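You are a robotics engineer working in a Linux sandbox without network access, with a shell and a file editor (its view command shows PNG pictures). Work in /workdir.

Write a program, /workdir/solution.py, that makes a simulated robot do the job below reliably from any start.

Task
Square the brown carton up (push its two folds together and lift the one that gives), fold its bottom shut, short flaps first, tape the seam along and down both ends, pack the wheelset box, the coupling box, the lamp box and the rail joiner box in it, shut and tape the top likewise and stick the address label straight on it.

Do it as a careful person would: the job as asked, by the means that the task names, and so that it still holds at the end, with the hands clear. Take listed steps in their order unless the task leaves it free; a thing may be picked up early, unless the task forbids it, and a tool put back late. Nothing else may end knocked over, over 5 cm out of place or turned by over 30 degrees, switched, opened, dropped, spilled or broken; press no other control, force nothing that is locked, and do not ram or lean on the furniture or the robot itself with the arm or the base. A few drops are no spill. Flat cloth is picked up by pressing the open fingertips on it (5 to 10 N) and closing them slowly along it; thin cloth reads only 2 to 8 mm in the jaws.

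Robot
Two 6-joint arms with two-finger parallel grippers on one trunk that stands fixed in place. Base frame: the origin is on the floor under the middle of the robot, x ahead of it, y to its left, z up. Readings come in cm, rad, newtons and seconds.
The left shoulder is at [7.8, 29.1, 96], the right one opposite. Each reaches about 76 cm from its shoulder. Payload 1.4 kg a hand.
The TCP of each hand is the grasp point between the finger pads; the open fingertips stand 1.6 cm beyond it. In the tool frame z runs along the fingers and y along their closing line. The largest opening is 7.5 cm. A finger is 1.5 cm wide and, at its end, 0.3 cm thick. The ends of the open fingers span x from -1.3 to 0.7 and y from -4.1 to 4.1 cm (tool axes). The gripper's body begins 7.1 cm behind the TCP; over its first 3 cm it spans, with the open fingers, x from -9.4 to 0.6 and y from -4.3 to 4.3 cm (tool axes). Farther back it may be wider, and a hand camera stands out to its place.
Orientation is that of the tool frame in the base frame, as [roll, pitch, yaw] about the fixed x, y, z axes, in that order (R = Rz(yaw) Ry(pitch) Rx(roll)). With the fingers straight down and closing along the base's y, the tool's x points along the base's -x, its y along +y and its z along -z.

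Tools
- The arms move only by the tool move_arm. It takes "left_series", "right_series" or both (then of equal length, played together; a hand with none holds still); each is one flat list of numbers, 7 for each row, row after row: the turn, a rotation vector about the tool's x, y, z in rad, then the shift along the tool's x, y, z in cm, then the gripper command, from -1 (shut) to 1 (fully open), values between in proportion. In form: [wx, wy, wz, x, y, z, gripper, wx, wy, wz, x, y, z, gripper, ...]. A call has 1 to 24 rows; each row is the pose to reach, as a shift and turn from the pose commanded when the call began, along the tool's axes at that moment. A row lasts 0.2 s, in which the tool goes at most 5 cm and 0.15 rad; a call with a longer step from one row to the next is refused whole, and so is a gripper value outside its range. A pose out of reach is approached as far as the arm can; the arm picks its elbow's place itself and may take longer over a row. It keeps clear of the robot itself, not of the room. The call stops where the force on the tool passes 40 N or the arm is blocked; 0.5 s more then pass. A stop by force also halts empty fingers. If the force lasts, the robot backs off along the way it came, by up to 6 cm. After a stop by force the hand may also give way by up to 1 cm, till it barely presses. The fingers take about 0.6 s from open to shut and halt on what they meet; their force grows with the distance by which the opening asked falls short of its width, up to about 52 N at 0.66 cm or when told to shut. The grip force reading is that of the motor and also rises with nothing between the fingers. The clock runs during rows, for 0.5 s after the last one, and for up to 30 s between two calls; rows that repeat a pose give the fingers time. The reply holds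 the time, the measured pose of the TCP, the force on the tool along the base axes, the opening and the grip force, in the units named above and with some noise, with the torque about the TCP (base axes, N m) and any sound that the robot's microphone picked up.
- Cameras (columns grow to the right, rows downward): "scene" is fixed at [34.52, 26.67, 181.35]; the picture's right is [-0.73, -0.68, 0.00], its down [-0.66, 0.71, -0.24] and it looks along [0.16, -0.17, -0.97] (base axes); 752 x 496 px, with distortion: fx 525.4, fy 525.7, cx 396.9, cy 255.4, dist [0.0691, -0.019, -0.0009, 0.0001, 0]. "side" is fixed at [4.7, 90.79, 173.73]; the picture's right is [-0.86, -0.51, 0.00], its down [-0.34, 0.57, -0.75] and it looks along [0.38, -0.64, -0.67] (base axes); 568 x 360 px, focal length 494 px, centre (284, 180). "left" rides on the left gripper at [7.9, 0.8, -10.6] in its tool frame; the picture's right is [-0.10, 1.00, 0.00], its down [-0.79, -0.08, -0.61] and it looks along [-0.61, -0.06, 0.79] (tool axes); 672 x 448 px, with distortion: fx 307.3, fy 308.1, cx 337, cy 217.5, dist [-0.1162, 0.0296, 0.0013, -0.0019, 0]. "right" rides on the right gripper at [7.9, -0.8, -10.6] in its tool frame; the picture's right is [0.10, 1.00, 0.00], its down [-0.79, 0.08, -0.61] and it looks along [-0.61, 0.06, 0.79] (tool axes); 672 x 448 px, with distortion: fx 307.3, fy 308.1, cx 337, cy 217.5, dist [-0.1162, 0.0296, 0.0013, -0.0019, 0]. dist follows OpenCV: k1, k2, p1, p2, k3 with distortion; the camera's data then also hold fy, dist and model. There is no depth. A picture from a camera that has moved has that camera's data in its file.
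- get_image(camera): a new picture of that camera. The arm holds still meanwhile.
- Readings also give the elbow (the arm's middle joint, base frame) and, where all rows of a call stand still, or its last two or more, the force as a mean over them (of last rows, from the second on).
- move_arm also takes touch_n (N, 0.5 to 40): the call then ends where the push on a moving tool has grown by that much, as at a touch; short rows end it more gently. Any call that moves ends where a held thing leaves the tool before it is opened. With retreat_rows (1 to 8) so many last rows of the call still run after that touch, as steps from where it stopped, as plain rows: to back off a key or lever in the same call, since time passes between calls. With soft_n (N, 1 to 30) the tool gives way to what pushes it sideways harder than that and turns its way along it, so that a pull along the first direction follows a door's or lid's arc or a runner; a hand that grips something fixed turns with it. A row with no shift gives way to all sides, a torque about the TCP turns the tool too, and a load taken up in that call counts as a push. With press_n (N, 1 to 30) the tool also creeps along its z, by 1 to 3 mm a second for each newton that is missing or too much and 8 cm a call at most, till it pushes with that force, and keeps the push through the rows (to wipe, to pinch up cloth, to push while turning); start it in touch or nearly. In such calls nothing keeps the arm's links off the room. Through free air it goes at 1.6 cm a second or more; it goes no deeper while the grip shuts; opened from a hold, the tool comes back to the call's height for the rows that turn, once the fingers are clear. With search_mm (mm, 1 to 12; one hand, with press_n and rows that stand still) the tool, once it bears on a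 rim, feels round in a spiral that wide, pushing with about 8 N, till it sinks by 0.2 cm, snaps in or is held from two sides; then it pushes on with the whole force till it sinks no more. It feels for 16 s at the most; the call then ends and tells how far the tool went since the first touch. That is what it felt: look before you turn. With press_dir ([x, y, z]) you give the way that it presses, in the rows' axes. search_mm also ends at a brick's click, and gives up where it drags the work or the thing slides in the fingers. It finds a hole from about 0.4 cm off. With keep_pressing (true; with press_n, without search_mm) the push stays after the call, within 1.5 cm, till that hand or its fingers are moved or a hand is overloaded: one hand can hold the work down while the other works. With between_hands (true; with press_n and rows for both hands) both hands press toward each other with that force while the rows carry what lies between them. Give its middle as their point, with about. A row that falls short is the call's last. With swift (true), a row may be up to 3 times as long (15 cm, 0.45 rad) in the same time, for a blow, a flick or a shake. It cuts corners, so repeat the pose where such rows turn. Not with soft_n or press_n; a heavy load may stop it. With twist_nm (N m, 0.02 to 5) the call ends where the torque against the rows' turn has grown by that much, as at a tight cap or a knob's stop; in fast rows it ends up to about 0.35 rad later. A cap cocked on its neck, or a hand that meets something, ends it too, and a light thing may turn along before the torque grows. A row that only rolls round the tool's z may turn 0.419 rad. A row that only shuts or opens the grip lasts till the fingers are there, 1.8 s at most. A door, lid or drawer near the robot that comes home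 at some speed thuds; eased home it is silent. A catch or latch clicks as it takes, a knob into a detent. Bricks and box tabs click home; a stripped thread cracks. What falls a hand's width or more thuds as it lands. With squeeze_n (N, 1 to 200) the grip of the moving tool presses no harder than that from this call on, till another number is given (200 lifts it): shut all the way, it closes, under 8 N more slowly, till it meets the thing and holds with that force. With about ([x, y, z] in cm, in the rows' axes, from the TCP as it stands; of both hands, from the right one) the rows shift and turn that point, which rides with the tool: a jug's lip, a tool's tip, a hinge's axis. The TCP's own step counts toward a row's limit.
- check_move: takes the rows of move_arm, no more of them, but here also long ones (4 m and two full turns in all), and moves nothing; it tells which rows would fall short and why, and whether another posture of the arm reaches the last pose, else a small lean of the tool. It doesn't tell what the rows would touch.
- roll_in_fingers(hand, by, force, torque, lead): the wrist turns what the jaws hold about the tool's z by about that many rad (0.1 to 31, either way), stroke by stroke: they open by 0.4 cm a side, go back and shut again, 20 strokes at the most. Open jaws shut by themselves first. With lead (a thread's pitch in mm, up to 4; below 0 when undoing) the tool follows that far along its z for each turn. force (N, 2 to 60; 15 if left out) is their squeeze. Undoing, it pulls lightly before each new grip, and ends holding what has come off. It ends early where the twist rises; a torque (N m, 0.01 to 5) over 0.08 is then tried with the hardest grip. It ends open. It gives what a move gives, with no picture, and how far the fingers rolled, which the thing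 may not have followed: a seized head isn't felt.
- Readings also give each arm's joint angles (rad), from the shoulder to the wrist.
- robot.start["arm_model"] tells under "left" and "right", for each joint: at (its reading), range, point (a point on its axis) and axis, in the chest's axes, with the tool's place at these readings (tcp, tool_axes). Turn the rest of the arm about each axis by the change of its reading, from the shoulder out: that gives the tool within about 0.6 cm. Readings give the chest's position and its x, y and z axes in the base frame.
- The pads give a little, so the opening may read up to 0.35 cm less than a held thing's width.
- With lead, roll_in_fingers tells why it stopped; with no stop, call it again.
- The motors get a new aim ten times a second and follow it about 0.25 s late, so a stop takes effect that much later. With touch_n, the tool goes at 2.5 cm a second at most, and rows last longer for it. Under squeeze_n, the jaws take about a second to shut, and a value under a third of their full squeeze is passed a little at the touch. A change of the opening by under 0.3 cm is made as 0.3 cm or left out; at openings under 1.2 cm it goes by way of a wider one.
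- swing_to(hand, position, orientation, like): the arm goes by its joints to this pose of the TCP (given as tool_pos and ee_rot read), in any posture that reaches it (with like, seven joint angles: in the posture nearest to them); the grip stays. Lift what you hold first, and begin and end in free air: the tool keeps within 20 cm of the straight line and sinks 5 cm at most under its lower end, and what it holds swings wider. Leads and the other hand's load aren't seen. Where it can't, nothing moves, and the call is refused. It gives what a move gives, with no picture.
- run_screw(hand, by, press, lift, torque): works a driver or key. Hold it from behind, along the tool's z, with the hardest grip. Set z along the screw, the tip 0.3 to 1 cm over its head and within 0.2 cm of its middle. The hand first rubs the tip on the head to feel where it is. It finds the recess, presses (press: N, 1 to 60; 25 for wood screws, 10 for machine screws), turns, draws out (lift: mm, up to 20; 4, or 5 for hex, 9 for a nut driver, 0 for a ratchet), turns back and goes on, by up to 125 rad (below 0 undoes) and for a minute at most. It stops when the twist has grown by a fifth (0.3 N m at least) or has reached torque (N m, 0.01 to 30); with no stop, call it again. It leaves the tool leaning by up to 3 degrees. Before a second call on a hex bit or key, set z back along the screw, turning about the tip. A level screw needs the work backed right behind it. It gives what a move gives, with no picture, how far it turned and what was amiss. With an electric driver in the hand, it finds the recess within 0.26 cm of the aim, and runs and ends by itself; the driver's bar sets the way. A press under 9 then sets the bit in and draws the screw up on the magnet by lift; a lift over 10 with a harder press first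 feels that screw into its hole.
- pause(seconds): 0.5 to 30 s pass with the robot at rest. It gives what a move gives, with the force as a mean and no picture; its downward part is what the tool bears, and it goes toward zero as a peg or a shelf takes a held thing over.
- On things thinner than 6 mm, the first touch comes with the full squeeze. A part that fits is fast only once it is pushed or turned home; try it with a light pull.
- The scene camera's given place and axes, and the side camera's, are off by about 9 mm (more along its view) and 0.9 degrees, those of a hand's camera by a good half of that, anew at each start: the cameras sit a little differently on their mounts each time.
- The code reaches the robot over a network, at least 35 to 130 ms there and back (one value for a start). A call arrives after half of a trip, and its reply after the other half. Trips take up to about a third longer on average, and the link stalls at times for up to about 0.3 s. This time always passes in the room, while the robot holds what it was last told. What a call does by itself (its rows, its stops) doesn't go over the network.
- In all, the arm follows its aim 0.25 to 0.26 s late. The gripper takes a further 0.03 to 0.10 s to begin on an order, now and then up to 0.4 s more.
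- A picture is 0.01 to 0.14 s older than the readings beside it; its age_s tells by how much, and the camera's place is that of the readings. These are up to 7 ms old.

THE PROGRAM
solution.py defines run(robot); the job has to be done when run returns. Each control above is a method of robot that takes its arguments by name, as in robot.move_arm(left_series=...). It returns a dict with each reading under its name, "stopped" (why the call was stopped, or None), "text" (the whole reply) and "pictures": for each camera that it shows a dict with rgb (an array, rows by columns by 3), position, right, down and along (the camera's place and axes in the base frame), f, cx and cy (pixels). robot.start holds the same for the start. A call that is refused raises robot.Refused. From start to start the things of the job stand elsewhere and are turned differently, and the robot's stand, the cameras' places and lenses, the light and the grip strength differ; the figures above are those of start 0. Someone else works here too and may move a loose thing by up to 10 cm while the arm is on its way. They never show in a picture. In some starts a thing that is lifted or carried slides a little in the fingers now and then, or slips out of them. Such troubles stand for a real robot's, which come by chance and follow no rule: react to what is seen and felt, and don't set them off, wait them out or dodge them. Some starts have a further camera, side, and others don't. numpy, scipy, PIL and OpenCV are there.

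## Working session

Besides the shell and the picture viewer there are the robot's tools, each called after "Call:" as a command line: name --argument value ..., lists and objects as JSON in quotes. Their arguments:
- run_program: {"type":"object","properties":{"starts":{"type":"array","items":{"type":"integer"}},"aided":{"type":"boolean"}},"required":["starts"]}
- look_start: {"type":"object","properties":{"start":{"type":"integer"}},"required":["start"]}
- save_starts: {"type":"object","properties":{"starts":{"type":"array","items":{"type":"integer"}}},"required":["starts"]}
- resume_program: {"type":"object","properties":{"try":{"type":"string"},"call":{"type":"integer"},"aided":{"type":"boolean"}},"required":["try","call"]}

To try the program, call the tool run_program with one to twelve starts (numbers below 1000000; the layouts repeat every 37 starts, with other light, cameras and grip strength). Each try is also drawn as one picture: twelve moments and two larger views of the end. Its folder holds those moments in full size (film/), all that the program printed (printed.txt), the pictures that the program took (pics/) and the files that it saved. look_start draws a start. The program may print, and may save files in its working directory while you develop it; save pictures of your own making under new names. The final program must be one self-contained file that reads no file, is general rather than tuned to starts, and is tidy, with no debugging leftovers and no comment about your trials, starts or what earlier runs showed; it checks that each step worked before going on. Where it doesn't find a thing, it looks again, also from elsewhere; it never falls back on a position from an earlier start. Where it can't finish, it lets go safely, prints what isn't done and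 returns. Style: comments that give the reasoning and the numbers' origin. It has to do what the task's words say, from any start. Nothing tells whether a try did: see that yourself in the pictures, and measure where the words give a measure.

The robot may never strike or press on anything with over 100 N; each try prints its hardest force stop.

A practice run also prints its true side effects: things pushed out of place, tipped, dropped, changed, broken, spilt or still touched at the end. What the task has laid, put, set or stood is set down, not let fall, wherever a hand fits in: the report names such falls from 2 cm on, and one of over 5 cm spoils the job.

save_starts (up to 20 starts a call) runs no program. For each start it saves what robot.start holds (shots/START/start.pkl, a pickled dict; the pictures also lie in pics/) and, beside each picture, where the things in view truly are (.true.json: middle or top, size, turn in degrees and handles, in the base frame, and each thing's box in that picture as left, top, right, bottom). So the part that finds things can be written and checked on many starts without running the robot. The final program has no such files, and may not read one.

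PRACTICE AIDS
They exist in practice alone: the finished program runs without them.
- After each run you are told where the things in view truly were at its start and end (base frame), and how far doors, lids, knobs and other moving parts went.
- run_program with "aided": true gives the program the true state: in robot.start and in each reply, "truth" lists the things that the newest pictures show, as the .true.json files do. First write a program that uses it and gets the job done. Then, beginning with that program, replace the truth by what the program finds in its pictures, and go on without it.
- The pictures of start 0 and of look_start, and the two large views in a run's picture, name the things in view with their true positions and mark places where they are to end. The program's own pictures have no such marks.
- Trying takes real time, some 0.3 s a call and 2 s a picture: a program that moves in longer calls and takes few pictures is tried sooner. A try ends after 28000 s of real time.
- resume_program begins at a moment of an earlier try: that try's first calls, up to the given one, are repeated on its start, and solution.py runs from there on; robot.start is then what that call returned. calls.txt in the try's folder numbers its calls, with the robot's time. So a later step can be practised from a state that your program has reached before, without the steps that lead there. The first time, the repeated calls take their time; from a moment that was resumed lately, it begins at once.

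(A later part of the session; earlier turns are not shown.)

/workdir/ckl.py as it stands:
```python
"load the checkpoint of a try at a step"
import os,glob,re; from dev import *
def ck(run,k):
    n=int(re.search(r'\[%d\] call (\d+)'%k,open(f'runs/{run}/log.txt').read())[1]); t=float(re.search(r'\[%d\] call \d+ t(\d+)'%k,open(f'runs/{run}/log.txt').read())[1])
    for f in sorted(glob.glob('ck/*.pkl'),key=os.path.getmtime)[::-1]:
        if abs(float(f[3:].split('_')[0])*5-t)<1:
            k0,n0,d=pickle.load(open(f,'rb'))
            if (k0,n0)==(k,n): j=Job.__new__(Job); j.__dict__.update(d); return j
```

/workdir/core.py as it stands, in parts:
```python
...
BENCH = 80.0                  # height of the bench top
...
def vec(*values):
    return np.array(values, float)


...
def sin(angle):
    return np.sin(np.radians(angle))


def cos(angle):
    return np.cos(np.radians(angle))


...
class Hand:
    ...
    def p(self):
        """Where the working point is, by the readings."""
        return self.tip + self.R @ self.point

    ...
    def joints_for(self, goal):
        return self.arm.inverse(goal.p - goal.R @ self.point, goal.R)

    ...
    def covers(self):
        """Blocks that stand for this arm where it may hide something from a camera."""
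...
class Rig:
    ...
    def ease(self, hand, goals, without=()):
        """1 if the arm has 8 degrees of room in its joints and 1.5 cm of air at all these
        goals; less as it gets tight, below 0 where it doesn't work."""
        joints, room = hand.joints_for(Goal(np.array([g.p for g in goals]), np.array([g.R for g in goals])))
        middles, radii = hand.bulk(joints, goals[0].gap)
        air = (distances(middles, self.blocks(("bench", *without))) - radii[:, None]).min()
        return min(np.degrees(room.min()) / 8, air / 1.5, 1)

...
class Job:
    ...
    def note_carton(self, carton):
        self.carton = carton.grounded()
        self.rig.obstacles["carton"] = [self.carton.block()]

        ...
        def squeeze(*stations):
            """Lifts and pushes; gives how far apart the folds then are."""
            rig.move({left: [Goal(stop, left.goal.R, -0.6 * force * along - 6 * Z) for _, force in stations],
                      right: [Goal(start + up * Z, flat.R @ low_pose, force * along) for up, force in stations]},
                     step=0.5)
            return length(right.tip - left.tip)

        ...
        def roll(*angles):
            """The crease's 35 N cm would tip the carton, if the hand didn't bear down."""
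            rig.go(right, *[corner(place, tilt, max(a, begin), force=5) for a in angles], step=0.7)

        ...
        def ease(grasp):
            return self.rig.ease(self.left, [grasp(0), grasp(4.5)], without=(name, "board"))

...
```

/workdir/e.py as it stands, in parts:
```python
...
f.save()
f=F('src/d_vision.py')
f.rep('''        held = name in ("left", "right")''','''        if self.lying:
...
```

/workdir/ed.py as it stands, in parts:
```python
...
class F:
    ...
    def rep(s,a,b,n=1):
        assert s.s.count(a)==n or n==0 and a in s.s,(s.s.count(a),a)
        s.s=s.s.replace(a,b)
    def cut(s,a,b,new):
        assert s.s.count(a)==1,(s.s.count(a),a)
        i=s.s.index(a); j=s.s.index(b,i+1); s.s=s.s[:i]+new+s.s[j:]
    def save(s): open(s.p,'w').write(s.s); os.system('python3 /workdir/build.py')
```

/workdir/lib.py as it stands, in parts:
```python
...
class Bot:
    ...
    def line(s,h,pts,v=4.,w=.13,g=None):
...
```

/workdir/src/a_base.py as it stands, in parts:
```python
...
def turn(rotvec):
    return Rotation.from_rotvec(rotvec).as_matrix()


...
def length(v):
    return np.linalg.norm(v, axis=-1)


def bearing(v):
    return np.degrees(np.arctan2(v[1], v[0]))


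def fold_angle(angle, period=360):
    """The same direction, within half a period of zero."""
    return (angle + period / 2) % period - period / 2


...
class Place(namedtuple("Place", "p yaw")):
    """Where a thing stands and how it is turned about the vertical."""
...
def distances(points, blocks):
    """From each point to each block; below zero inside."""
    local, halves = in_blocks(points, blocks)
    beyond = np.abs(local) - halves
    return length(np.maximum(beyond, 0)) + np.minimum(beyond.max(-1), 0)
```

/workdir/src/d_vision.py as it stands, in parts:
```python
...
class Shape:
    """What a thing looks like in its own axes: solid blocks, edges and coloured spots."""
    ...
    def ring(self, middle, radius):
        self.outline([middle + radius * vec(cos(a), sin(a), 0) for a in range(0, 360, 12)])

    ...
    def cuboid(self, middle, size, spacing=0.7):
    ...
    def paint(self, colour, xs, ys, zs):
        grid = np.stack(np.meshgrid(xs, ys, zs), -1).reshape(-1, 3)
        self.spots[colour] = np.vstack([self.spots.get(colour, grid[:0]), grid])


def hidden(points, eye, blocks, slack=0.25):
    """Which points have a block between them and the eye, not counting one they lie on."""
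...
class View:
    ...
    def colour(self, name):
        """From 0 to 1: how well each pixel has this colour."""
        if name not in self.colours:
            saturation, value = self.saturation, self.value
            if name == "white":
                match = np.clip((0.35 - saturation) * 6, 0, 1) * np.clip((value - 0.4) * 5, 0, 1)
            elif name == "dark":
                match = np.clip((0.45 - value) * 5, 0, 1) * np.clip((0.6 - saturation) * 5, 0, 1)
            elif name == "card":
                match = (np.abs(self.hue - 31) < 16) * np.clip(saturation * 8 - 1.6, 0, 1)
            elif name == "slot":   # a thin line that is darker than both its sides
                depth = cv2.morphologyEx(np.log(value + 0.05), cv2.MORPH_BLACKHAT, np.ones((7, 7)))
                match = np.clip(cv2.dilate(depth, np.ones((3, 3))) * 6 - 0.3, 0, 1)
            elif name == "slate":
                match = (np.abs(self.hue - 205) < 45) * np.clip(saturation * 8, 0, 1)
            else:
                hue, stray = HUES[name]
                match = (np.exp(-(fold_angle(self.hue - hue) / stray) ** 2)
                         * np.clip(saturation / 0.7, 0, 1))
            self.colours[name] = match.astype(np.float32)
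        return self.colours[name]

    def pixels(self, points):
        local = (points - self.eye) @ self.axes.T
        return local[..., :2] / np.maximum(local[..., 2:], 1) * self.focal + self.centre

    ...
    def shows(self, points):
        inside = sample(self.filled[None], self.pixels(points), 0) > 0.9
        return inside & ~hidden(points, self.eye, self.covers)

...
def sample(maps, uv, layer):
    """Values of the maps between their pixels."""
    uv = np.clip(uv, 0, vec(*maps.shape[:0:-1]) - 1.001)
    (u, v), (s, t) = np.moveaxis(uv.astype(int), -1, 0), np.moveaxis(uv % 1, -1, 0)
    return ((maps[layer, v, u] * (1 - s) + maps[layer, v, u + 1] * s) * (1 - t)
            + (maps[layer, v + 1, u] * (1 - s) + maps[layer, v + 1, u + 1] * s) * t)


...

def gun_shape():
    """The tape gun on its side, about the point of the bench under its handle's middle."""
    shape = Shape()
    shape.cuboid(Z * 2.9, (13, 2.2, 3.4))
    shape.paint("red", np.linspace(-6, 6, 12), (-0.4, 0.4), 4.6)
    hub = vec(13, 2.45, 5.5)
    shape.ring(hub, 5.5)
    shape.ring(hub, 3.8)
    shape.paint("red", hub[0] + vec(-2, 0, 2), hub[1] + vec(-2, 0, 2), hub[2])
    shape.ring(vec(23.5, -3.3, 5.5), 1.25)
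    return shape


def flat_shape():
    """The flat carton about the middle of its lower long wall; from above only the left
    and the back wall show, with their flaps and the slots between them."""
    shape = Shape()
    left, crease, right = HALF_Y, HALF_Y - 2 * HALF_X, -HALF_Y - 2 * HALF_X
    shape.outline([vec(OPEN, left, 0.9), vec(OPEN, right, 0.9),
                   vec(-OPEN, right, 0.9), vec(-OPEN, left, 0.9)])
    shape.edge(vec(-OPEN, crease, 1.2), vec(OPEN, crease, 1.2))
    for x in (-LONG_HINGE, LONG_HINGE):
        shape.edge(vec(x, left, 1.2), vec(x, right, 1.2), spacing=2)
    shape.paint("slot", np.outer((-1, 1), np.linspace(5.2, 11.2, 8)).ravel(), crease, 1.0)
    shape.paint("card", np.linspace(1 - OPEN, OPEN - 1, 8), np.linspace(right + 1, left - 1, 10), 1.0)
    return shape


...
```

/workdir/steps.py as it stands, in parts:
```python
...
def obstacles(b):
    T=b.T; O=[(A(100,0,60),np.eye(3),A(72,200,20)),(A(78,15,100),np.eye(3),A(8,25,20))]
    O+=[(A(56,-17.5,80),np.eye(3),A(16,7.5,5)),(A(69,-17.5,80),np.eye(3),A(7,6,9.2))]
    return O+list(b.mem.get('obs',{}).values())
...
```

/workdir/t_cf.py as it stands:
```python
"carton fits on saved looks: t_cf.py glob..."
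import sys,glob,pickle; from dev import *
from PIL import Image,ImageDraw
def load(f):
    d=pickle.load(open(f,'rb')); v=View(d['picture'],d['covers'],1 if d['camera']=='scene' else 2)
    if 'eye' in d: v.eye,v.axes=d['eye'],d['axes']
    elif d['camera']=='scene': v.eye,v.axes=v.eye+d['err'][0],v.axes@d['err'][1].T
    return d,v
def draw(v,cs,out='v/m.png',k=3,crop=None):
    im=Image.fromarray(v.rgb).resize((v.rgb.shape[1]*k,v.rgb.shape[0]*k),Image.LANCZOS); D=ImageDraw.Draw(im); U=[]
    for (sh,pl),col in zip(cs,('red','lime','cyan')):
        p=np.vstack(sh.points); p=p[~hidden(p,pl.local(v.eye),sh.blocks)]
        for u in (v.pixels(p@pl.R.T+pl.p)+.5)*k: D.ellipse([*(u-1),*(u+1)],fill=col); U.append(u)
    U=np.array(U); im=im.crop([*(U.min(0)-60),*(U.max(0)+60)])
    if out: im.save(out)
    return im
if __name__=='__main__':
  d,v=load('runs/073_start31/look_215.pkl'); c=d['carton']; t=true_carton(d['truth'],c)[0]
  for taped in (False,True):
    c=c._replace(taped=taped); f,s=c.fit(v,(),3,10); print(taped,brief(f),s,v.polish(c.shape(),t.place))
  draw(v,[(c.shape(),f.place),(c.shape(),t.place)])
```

View /workdir/v/m.png

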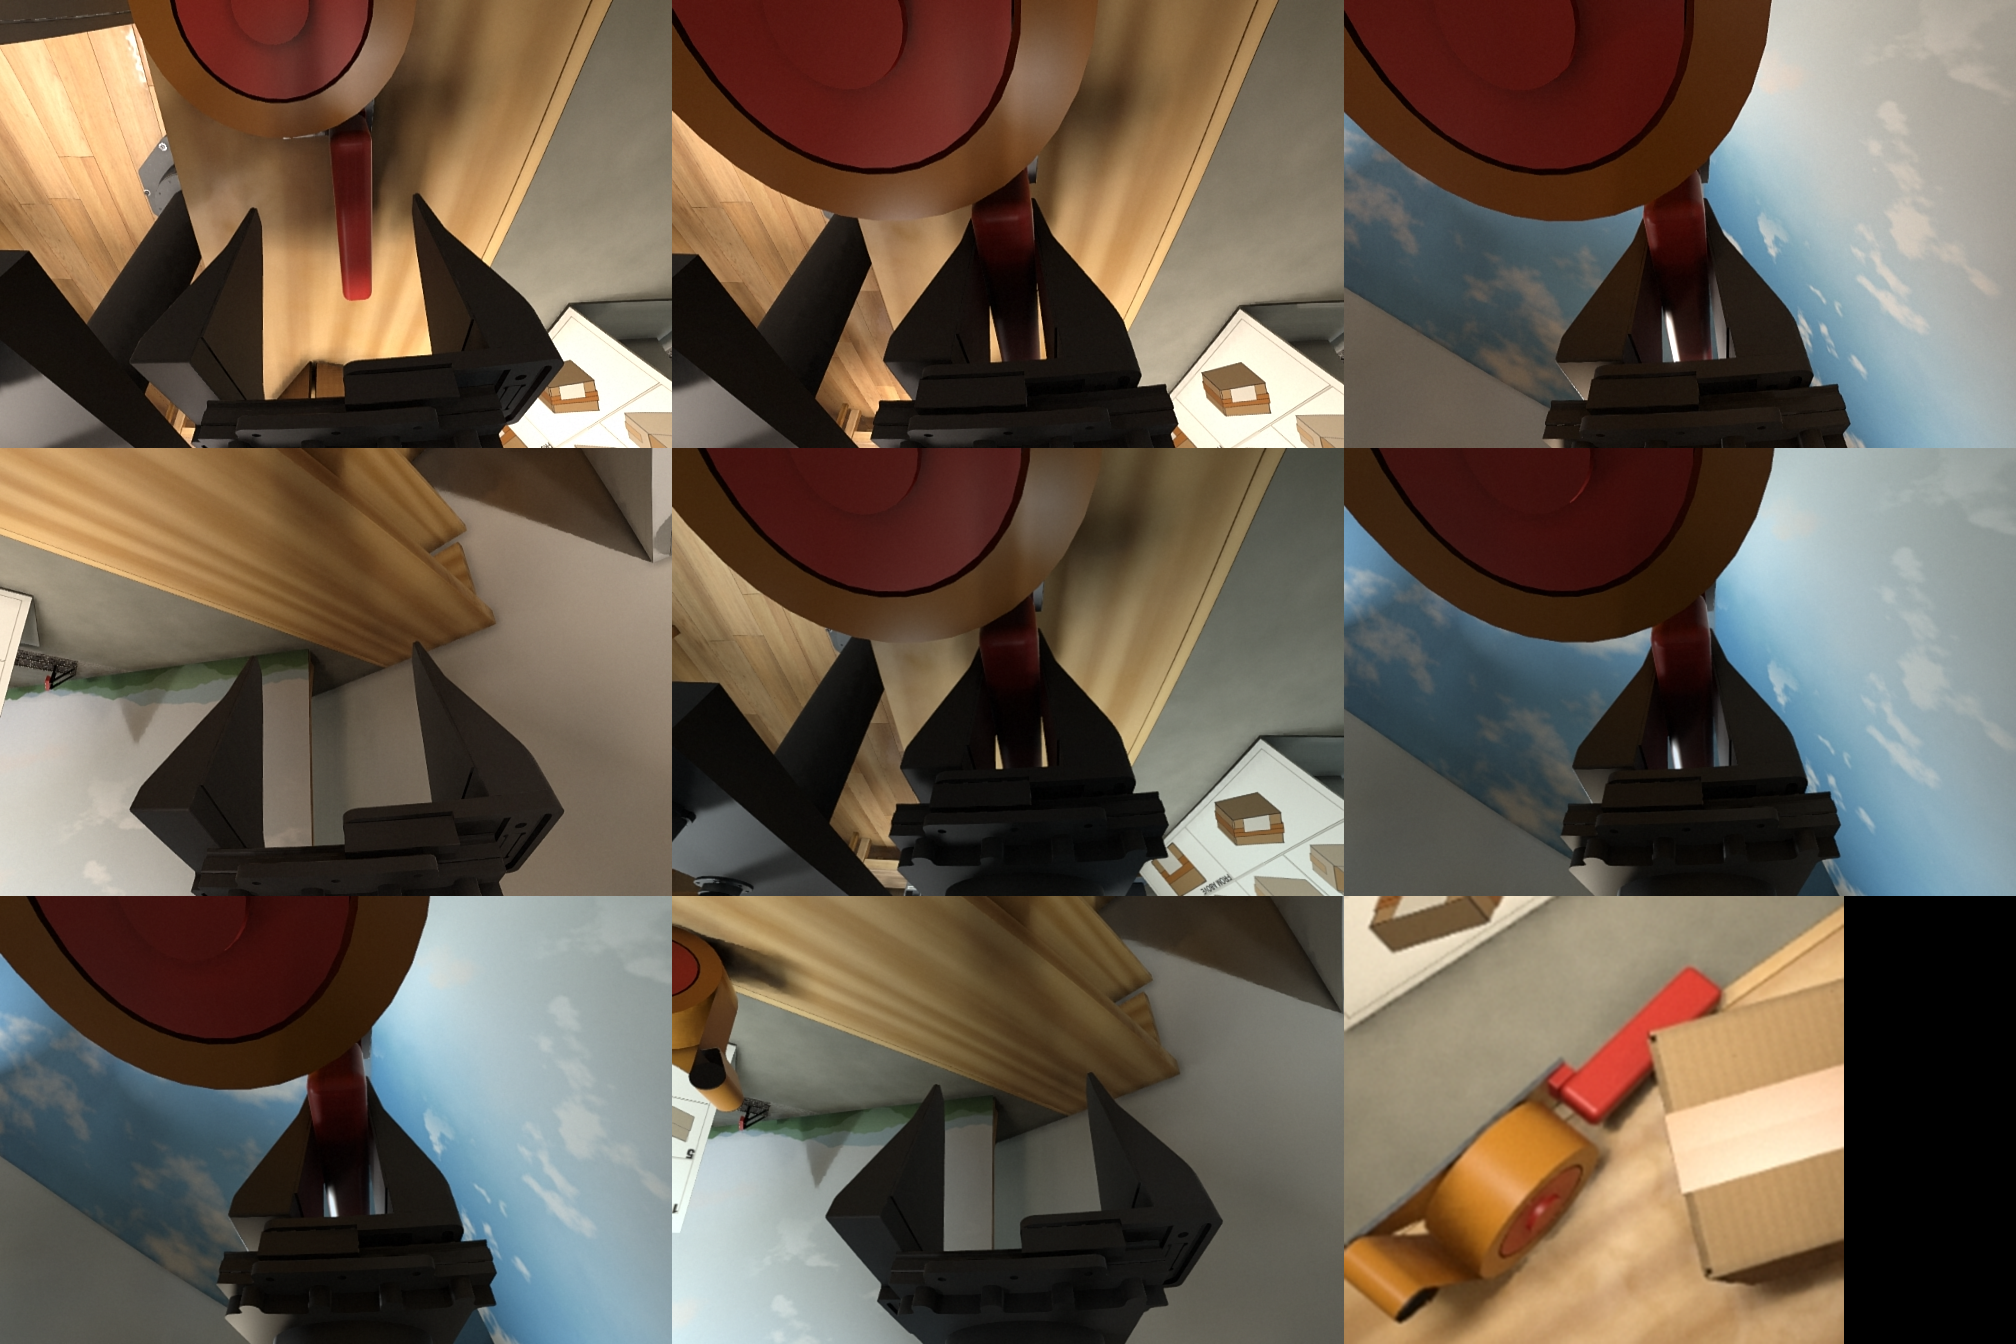

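```bash
cd /workdir && cat > t_rect.py <<'EOF'
from t_cf import *
def rect(v,p,R,z):
    xs,ys=np.meshgrid(np.arange(-9,27,.05),np.arange(10,-8,-.05))
    P=np.stack([xs,ys,0*xs+z],-1)@R.T+p; uv=v.pixels(P).astype(np.float32)
    im=cv2.remap(v.rgb,uv[...,0],uv[...,1],cv2.INTER_CUBIC)
    for x in range(-5,27,5): cv2.line(im,(int((x+9)/.05),0),(int((x+9)/.05),449),(0,255,255),1)
    for y in (-5,0,5): cv2.line(im,(0,int((10-y)/.05)),(899,int((10-y)/.05)),(0,255,255),1)
    return im
def true_gun(g):
    "origin and axes from the listed centre, handle and tilt"
    c,h=vec(*g['centre']),vec(*g['handles'][0]); best=None
    d=(c-h)/length(c-h); e=vec(9.3,1.75,0)/length(vec(9.3,1.75,0))
    R0=Rotation.align_vectors([d],[e])[0].as_matrix()
    Rs=[turn(d*a)@R0 for a in np.radians(np.arange(0,360,.5))]
    R=min(Rs,key=lambda R:abs(np.degrees(np.arccos(np.clip(R[2,2],-1,1)))-g['tilt'])+abs(fold_angle(bearing(R[:,0])-g['yaw']))*np.hypot(*R[:2,0]))
    return h-R@vec(0,0,2.9),R
if __name__=='__main__':
    ims=[]
    for n,z in((4,0),(8,5.5),(8,.3)):
        d,v=load(sorted(glob.glob(f'runs/084_start{n}/look_*.pkl'))[-1]); g=d['truth']['red tape gun']; p,R=true_gun(g); print(p,R.round(2))
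        ims.append(rect(v,p,R,z))
    fs=sorted(glob.glob('runs/085_start8/look_*.pkl')); d,v=load(fs[0]); print(fs)
    for f in fs:
        d,v=load(f)
        if d['camera']=='left' and d['by']=='gun' and 'red tape gun' in d['truth']: last=d,v
    d,v=last; ims.append(rect(v,*true_gun(d['truth']['red tape gun']),5.5))
    Image.fromarray(np.vstack([np.hstack(ims[:2]),np.hstack(ims[2:])])).save('v/m.png')
EOF
python3 t_rect.py
```

```text
[39.7 29.5 84.8] [[ 0.8  0.6  0.1]
 [ 0.6 -0.8  0.1]
 [ 0.1 -0.  -1. ]]
[44.1 37.2 80. ] [[ 1.  -0.1  0. ]
 [ 0.1  1.   0. ]
 [ 0.   0.   1. ]]
[44.1 37.2 80. ] [[ 1.  -0.1  0. ]
 [ 0.1  1.   0. ]
 [ 0.   0.   1. ]]
['runs/085_start8/look_244.pkl', 'runs/085_start8/look_245.pkl', 'runs/085_start8/look_254.pkl', 'runs/085_start8/look_256.pkl', 'runs/085_start8/look_259.pkl', 'runs/085_start8/look_260.pkl', 'runs/085_start8/look_269.pkl', 'runs/085_start8/look_272.pkl', 'runs/085_start8/look_273.pkl', 'runs/085_start8/look_282.pkl', 'runs/085_start8/look_285.pkl', 'runs/085_start8/look_286.pkl', 'runs/085_start8/look_295.pkl', 'runs/085_start8/look_297.pkl', 'runs/085_start8/look_300.pkl', 'runs/085_start8/look_301.pkl']
```

View /workdir/v/m.png

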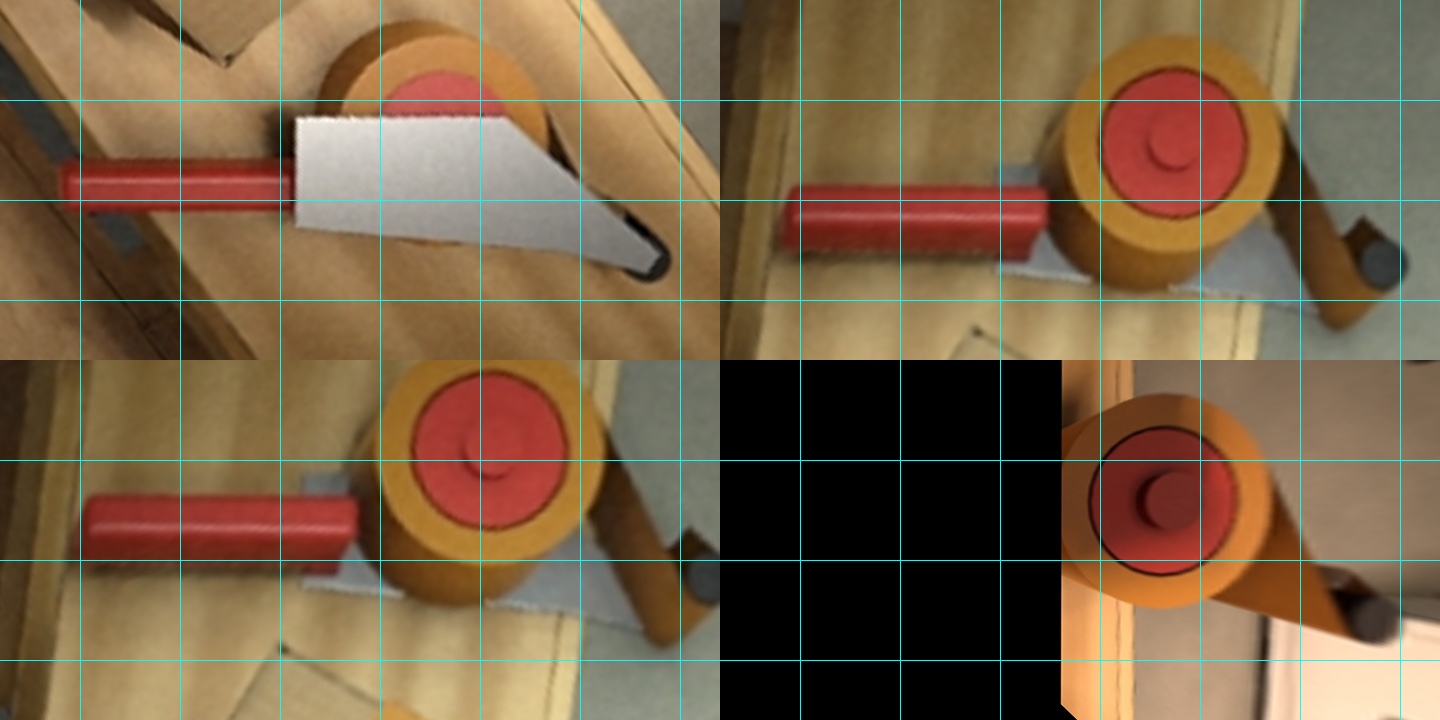

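```bash
cd /workdir && cat > t_col.py <<'EOF'
from t_rect import *
for d in sorted(glob.glob('runs/084_start*'))+sorted(glob.glob('runs/083_start*')):
    for f in sorted(glob.glob(d+'/look_*.pkl')):
        D=pickle.load(open(f,'rb'))
        if D['by']=='reach_for' and D['camera']=='left' or D['by']=='survey':
            if 'red tape gun' not in D['truth'] or D['n']>60: continue
            _,v=load(f); p,R=true_gun(D['truth']['red tape gun']); 
            def st(P):
                P=np.array(P)@R.T+p; k=v.shows(P)
                if k.sum()<3: return '-'*17
                uv=v.pixels(P[k]); h,s,val=[np.median(sample(m[None],uv,0)) for m in (fold_angle(v.hue),v.saturation,v.value)]; return '%3.0f %.2f %.2f    '%(h,s,val)
            wood=(np.abs(v.hue-31)<14)&(v.filled>.5)
            print(d[-7:],D['camera'][:4],'roll',st([(13+4.65*cos(a),2.45+4.65*sin(a),5.5) for a in range(0,360,15)]),'red',st([(x,0,4.6) for x in range(-5,6)]),'wood sat',np.percentile(v.saturation[wood],(50,90,97)).round(2).tolist().__repr__()[:0],*['%.2f'%x for x in np.percentile(v.saturation[wood],(50,90,97))])
EOF
python3 t_col.py
```

```text
_start0 scen roll  33 0.54 0.61     red  33 0.38 0.54     wood sat  0.46 0.56 0.62
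_start0 left roll  34 0.62 0.73     red   0 0.61 0.32     wood sat  0.37 0.54 0.64
start11 scen roll  31 0.77 0.78     red   6 0.74 0.78     wood sat  0.27 0.64 0.72
start11 left roll  30 0.67 0.60     red   4 0.65 0.39     wood sat  0.45 0.62 0.71
start13 scen roll  28 0.73 0.59     red   6 0.68 0.62     wood sat  0.27 0.58 0.68
start13 left roll  30 0.70 0.64     red   3 0.72 0.36     wood sat  0.48 0.64 0.71
start15 scen roll  28 0.77 0.64     red   5 0.69 0.68     wood sat  0.25 0.59 0.70
start15 left roll  30 0.64 0.55     red   4 0.64 0.47     wood sat  0.45 0.62 0.70
start17 scen roll  30 0.65 0.65     red   7 0.71 0.64     wood sat  0.38 0.61 0.66
start17 left roll  34 0.52 0.55     red   2 0.60 0.32     wood sat  0.41 0.55 0.65
start18 scen roll  31 0.63 0.62     red  31 0.45 0.57     wood sat  0.27 0.58 0.65
start18 left roll  29 0.70 0.52     red   2 0.70 0.34     wood sat  0.44 0.62 0.70
_start2 scen roll  32 0.67 0.84     red   3 0.57 0.89     wood sat  0.43 0.60 0.68
_start2 left roll  30 0.68 0.67     red   3 0.63 0.35     wood sat  0.44 0.62 0.71
start23 scen roll  30 0.74 0.57     red  30 0.52 0.50     wood sat  0.44 0.60 0.68
start23 left roll  29 0.65 0.56     red   3 0.68 0.41     wood sat  0.45 0.64 0.69
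start26 scen roll  29 0.57 0.70     red ----------------- wood sat  0.42 0.52 0.62
start26 left roll  31 0.67 0.69     red   3 0.66 0.32     wood sat  0.43 0.61 0.69
_start4 scen roll  32 0.66 0.64     red  31 0.54 0.50     wood sat  0.44 0.61 0.70
_start4 left roll  31 0.69 0.83     red   3 0.69 0.35     wood sat  0.46 0.62 0.71
_start6 scen roll  27 0.67 0.63     red  34 0.48 0.51     wood sat  0.40 0.60 0.68
_start6 left roll  29 0.61 0.57     red   3 0.60 0.50     wood sat  0.42 0.59 0.68
_start8 scen roll  32 0.72 0.56     red   9 0.80 0.41     wood sat  0.46 0.61 0.69
_start8 left roll  27 0.74 0.77     red   5 0.73 0.42     wood sat  0.55 0.71 0.76
start10 scen roll  29 0.70 0.69     red   5 0.56 0.73     wood sat  0.30 0.60 0.66
start10 left roll  31 0.71 0.79     red   4 0.69 0.36     wood sat  0.47 0.64 0.71
start14 scen roll  28 0.74 0.48     red   9 0.82 0.41     wood sat  0.41 0.59 0.73
start14 left roll  32 0.68 0.75     red   2 0.66 0.31     wood sat  0.43 0.61 0.70
start16 scen roll  31 0.69 0.72     red   4 0.54 0.81     wood sat  0.41 0.60 0.68
start16 left roll  31 0.69 0.68     red   3 0.69 0.33     wood sat  0.45 0.62 0.70
start19 scen roll  31 0.75 0.65     red   6 0.71 0.61     wood sat  0.29 0.56 0.61
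start19 left roll  31 0.68 0.71     red   4 0.71 0.38     wood sat  0.47 0.64 0.69
start21 scen roll  31 0.78 0.65     red   3 0.66 0.70     wood sat  0.31 0.59 0.68
start21 left roll  30 0.69 0.74     red   2 0.67 0.37     wood sat  0.41 0.59 0.68
start24 scen roll  29 0.81 0.74     red  14 0.75 0.58     wood sat  0.36 0.69 0.76
start24 left roll  28 0.64 0.34     red   5 0.67 0.34     wood sat  0.48 0.64 0.69
start25 scen roll  32 0.70 0.85     red   7 0.66 0.73     wood sat  0.40 0.63 0.68
start25 left roll  30 0.68 0.89     red   2 0.65 0.37     wood sat  0.45 0.60 0.69
start30 scen roll  33 0.77 0.70     red   4 0.76 0.62     wood sat  0.41 0.54 0.70
start30 left roll  30 0.68 0.77     red   3 0.66 0.37     wood sat  0.47 0.62 0.70
```

```bash
cd /workdir && cat > t_scan.py <<'EOF'
from ckl import *
from t_cf import load
j=ck('083_start14',6); rig=j.rig; L=j.left
f=[f for f in sorted(glob.glob('runs/083_start14/look_*.pkl')) if pickle.load(open(f,'rb'))['camera']=='left'][-1]
d,v=load(f); tip,R,_=d['hands']['left']; eye=(v.eye-tip)@R; axes=v.axes@R
j.note_carton(j.carton._replace(near=45,far=45,left=90,right=90,place=Place(vec(46.5,15,0),-22)))
P=np.array([(x,y,83) for x in range(33,79,3) for y in range(6,80,3)],float); P=P[distances(P,rig.obstacles['carton']).min(1)>2]
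rng=np.random.default_rng(0); C=[]
for _ in range(6000):
    q=np.round(rng.uniform((28,25,100,-60,10,-110),(58,68,120,60,60,110))); g=Goal(q[:3],aim(*q[3:]),gap=7.5)
    if L.joints_for(g)[1]<.17 or rig.ease(L,[g._replace(p=g.p-3*Z)])<1: continue
    L.joints=L.joints_for(g)[0]; L.tip,L.R,L.width=g.p,g.R,7.5
    v.eye=g.p+g.R@eye; v.axes=axes@g.R.T; v.covers=L.covers()+rig.obstacles['carton']
    C.append((q,v.shows(P)&((P-v.eye)@v.axes[2]>5),v.eye))
S=np.array([c[1] for c in C]).astype(float); E=np.array([c[2] for c in C]); print(len(C),len(P))
both=S@S.T; n=S.sum(1); sc=(n[:,None]+n-both)+.5*both; sc[length(E[:,None]-E)<20]=0
for k in np.argsort(-sc.ravel())[:12:2]:
    a,b=divmod(k,len(C)); print(C[a][0],C[b][0],(n[a]+n[b]-both[a,b])/len(P),both[a,b]/len(P),E[a],E[b])
EOF
python3 t_scan.py
```

```text
1522 350
[ 29.  44. 107.  26.  30.  -3.] [ 30.  58. 118.  31.  41. -92.] 0.8714285714285714 0.62 [ 17.4  39.6 113.5] [ 20.2  60.8 127.6]
[ 29.  41. 104.  17.  23. -30.] [ 30.  58. 118.  31.  41. -92.] 0.9 0.5514285714285714 [ 18.   42.2 112.5] [ 20.2  60.8 127.6]
[ 29.  44. 107.  26.  30.  -3.] [ 32.  54. 106.  -4.  34. -47.] 0.9142857142857143 0.52 [ 17.4  39.6 113.5] [ 22.1  60.7 113.3]
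[ 35.  55. 106.  28.  31. -73.] [ 29.  44. 107.  26.  30.  -3.] 0.8971428571428571 0.5485714285714286 [ 25.1  58.  115.4] [ 17.4  39.6 113.5]
[ 32.  54. 106.  -4.  34. -47.] [ 31.  40. 104.  29.  42.   1.] 0.9171428571428571 0.4828571428571429 [ 22.1  60.7 113.3] [ 18.9  34.  107.8]
[ 30.  58. 118.  31.  41. -92.] [ 29.  38. 103.   9.  35.  -2.] 0.88 0.5514285714285714 [ 20.2  60.8 127.6] [ 16.1  37.  108.4]
```

```bash
cd /workdir && cat > src/d2_gun.py <<'EOF'


# ---------------------------------------------------------------------------------------
# The tape gun. Its axes start on the bench under the middle of its handle as it lies on
# its side plate: x toward its nose, z toward the open side of the roll.
# ---------------------------------------------------------------------------------------

HANDLE = vec(0, 0, 2.9)         # its middle
HUB = vec(13, 2.45, 2.9)        # the middle of the roll
ROLLER = vec(23.5, -3.3, 3.15)  # the middle of the tape on the roller
ROLL_RADIUS, ROLLER_RADIUS = 5.5, 1.25
GUN_MIDDLE, GUN_WEIGHT = vec(11.5, 0, 2.4), 4.3   # its centre of mass, from the torque on the wrist
GUN_BALLS = np.array([(x, 0, 2.9, 2) for x in (-5, -1, 3)]
                     + [(13 + 4 * cos(a), 2.45 + 4 * sin(a), z, 1.6) for a in range(0, 360, 45) for z in (1.5, 4.3)]
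                     + [(x, y, z, 1.4) for x, y in ((23.5, -3.3), (21, -1), (19, -2.5)) for z in (1.4, 4.4)])
GUN_CORNERS = np.array(list(product((-6.5, 6.5), (-1.1, 1.1), (1.2, 4.6)))
                       + [(x + radius * cos(a), y + radius * sin(a), z) for a in range(0, 360, 30) for z in (0, 5.5)
                          for (x, y, _), radius in ((HUB, ROLL_RADIUS), (ROLLER, ROLLER_RADIUS))])


class Pose(namedtuple("Pose", "p R")):
    """Origin and axes of a thing in any attitude; or of many, along the leading axes."""

    def at(self, *points):
        """Where a point of the thing is, or a table of them."""
        points = np.squeeze(points)
        return points @ np.swapaxes(self.R, -1, -2) + (self.p if points.ndim == 1 else self.p[..., None, :])

    def then(self, inner):
        """The pose that inner is in this one's axes."""
        return Pose(self.p + (self.R @ inner.p[..., None])[..., 0], self.R @ inner.R)

    def inverse(self):
        back = np.swapaxes(self.R, -1, -2)
        return Pose(-(back @ self.p[..., None])[..., 0], back)

    def pick(self, which):
        return Pose(self.p[which], self.R[which])


def on_bench(gun):
    """The same poses, raised or lowered till the gun touches the bench."""
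    return gun._replace(p=gun.p + (BENCH - gun.at(GUN_CORNERS)[..., 2].min(-1))[..., None] * Z)


def gun_shape():
    """The gun on its side."""
    shape = Shape()
    shape.cuboid(HANDLE, (13, 2.2, 3.4))
    shape.paint("red", np.linspace(-6, 6, 12), (-0.4, 0.4), 4.6)
    hub = HUB + 2.6 * Z
    shape.ring(hub, ROLL_RADIUS)
    shape.ring(hub, 3.8)
    shape.paint("red", hub[0] + vec(-2, 0, 2), hub[1] + vec(-2, 0, 2), hub[2])
    shape.ring(vec(*ROLLER[:2], 5.5), ROLLER_RADIUS)
    return shape


def gun_skin():
    """Patches all round the gun, by colour: their middles, and normals as long as their areas."""
    spokes = [vec(cos(a), sin(a), 0) for a in range(0, 360, 24)]

    def on_faces(radius, area):   # the plate hides all but the top of the back one
        return [(HUB + radius * spoke + 2.5 * side, area * side) for spoke in spokes for side in (Z, -Z)
                if side[2] > 0 or radius * spoke[1] > 1.5]

    red = [(HANDLE + X * x + side * (half * normal + across), 1.6 * side * normal)
           for normal, half, acrosses in ((Y, 1.1, (-1.2 * Z, 0, 1.2 * Z)), (Z, 1.7, (-0.7 * Y, 0.7 * Y)))
           for across in acrosses for side in (-1, 1) for x in np.linspace(-6, 6, 9)]
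    red += [(HANDLE + (-6.5, y, z), -1.8 * X) for y in (-0.6, 0.6) for z in (-1, 1)]
    tape = [(HUB + ROLL_RADIUS * spoke + Z * z, 5 * spoke) for spoke in spokes for z in (-1.3, 1.6)]
    tape += [(vec(17.8 + 4.6 * share, 5.2 - 9 * share, z), side * vec(6, 3, 0))
             for share in (0.4, 0.65, 0.9) for z in (1.8, 4.4) for side in (-1, 1)]
    plate = [(vec(x, y, 0), -5 * Z) for x in np.arange(6, 21, 2.3) for y in (-1.3, 0.8, 2.9) if x + y < 18.5]
    return {"red": np.array(red + on_faces(1.8, 1.4) + on_faces(3.3, 1.6)),
            "tape": np.array(tape + on_faces(4.3, 1.5) + on_faces(5.1, 1.8)), "steel": np.array(plate)}


GUN_SKIN = gun_skin()


def gun_evidence(views, guns):
    """For each pose, the area (sq. cm) over which the views show the gun's colours, less
    that over which they don't. Only red is rare enough on the bench to count in full."""
    total = 0
    for (name, patches), weight in zip(GUN_SKIN.items(), (1, 0.5, 0.25)):
        points, normals = guns.at(patches[:, 0]), patches[:, 1] @ np.swapaxes(guns.R, -1, -2)
        for view in views:
            rays = view.eye - points
            facing = np.maximum((normals * rays).sum(-1), 0) / length(rays)
            total = total + weight * (sample(view.odds(name)[None], view.pixels(points), 0) * facing).sum(-1)
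    return total


def fit_gun(views, guns, freedom, hold=lambda guns: guns):
    """Lets each of the poses climb by random steps, and gives the best and its evidence.
    Freedom is the first steps' size along and about the gun's axes; hold keeps the poses
    to what is possible."""
    chance, each = np.random.default_rng(0), np.arange(len(guns.p))
    for size in np.geomspace(1, 0.05, 24):
        steps = chance.normal(size=(len(each), 30, 6)) * freedom * size
        steps[:, 0] = 0
        turns = turn(steps[..., 3:].reshape(-1, 3)).reshape(-1, 30, 3, 3)
        tries = hold(guns.pick((each, None)).then(Pose(steps[..., :3] + GUN_MIDDLE - turns @ GUN_MIDDLE, turns)))
        evidence = gun_evidence(views, tries)
        guns = tries.pick((each, evidence.argmax(1)))
    return guns.pick(evidence.max(1).argmax()), evidence.max()


def find_gun(views):
    """The gun in any attitude on the bench. Its handle is tried behind the red pixels."""
    chance, leads = np.random.default_rng(0), []
    for view in views:
        rays = view.rays(np.argwhere(view.odds("red") > 0.2)[:, ::-1])
        spots = view.eye + rays * (BENCH + 3 - view.eye[2]) / rays[:, 2:]
        rays = rays[(rays[:, 2] < 0) & (np.abs(spots[:, :2] - (55, 35)) < (33, 50)).all(1)]
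        for _ in range(10 if len(rays) else 0):
            guns = on_bench(Pose(np.zeros((2000, 3)), Rotation.from_quat(chance.normal(size=(2000, 4))).as_matrix()))
            handles, some = guns.at(HANDLE), chance.choice(rays, 2000)
            guns = guns._replace(p=guns.p - handles + view.eye + some * (handles[:, 2:] - view.eye[2]) / some[:, 2:])
            leads += [guns.pick(k) for k in np.argsort(gun_evidence(views, guns))[-3:]]
    if not leads:
        return None, 0
    return fit_gun(views, Pose(*map(np.array, zip(*leads))), (2, 2, 2, 0.4, 0.2, 0.2), on_bench)
EOF
cat build.py; cat > p1.py <<'EOF'
from ed import *
f=F('src/d_vision.py')
f.cut('def gun_shape():','def flat_shape():','')
f.rep('''            elif name == "slate":''','''            elif name == "tape":   # of the wood's hue, but stronger
                match = (np.abs(self.hue - 31) < 14) * np.clip(saturation * 7 - 3.8, 0, 1)
            elif name == "steel":
                match = np.clip((0.25 - saturation) * 8, 0, 1)
            elif name == "slate":''')
f.rep('''    def pixels(self, points):''','''    def odds(self, name):
        """What each pixel says for a thing of this colour. Where it may be covered, a pixel
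        says nothing against it."""
        if (name, "odds") not in self.colours:
            rows, columns = self.filled.shape
            grid = np.stack(np.meshgrid(np.arange(2, columns, 4), np.arange(2, rows, 4)), -1)
            covered = hidden(self.eye + 150 * self.rays(grid.reshape(-1, 2)), self.eye, self.covers)
            covered = cv2.resize(covered.reshape(grid.shape[:2]).astype(np.float32), (columns, rows))
            self.colours[name, "odds"] = np.maximum(self.colour(name) - 0.35, covered - 1) * self.filled
        return self.colours[name, "odds"]

    def rays(self, pixels):
        return np.column_stack([(pixels - self.centre) / self.focal, np.ones(len(pixels))]) @ self.axes

    def pixels(self, points):''')
f.save()
EOF
cat ed.py
```

```text
import glob
open('/workdir/core.py','w').write(''.join(open(f).read() for f in sorted(glob.glob('/workdir/src/[a-z]_*.py'))))
"tiny editing helper: from ed import *; f=F('src/f_job.py'); f.rep(a,b); f.cut(a,b,new); f.save()"
import os
class F:
    def __init__(s,p='src/f_job.py'): s.p='/workdir/'+p; s.s=open(s.p).read()
    def rep(s,a,b,n=1):
        assert s.s.count(a)==n or n==0 and a in s.s,(s.s.count(a),a)
        s.s=s.s.replace(a,b)
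    def cut(s,a,b,new):
        assert s.s.count(a)==1,(s.s.count(a),a)
        i=s.s.index(a); j=s.s.index(b,i+1); s.s=s.s[:i]+new+s.s[j:]
    def save(s): open(s.p,'w').write(s.s); os.system('python3 /workdir/build.py')
```

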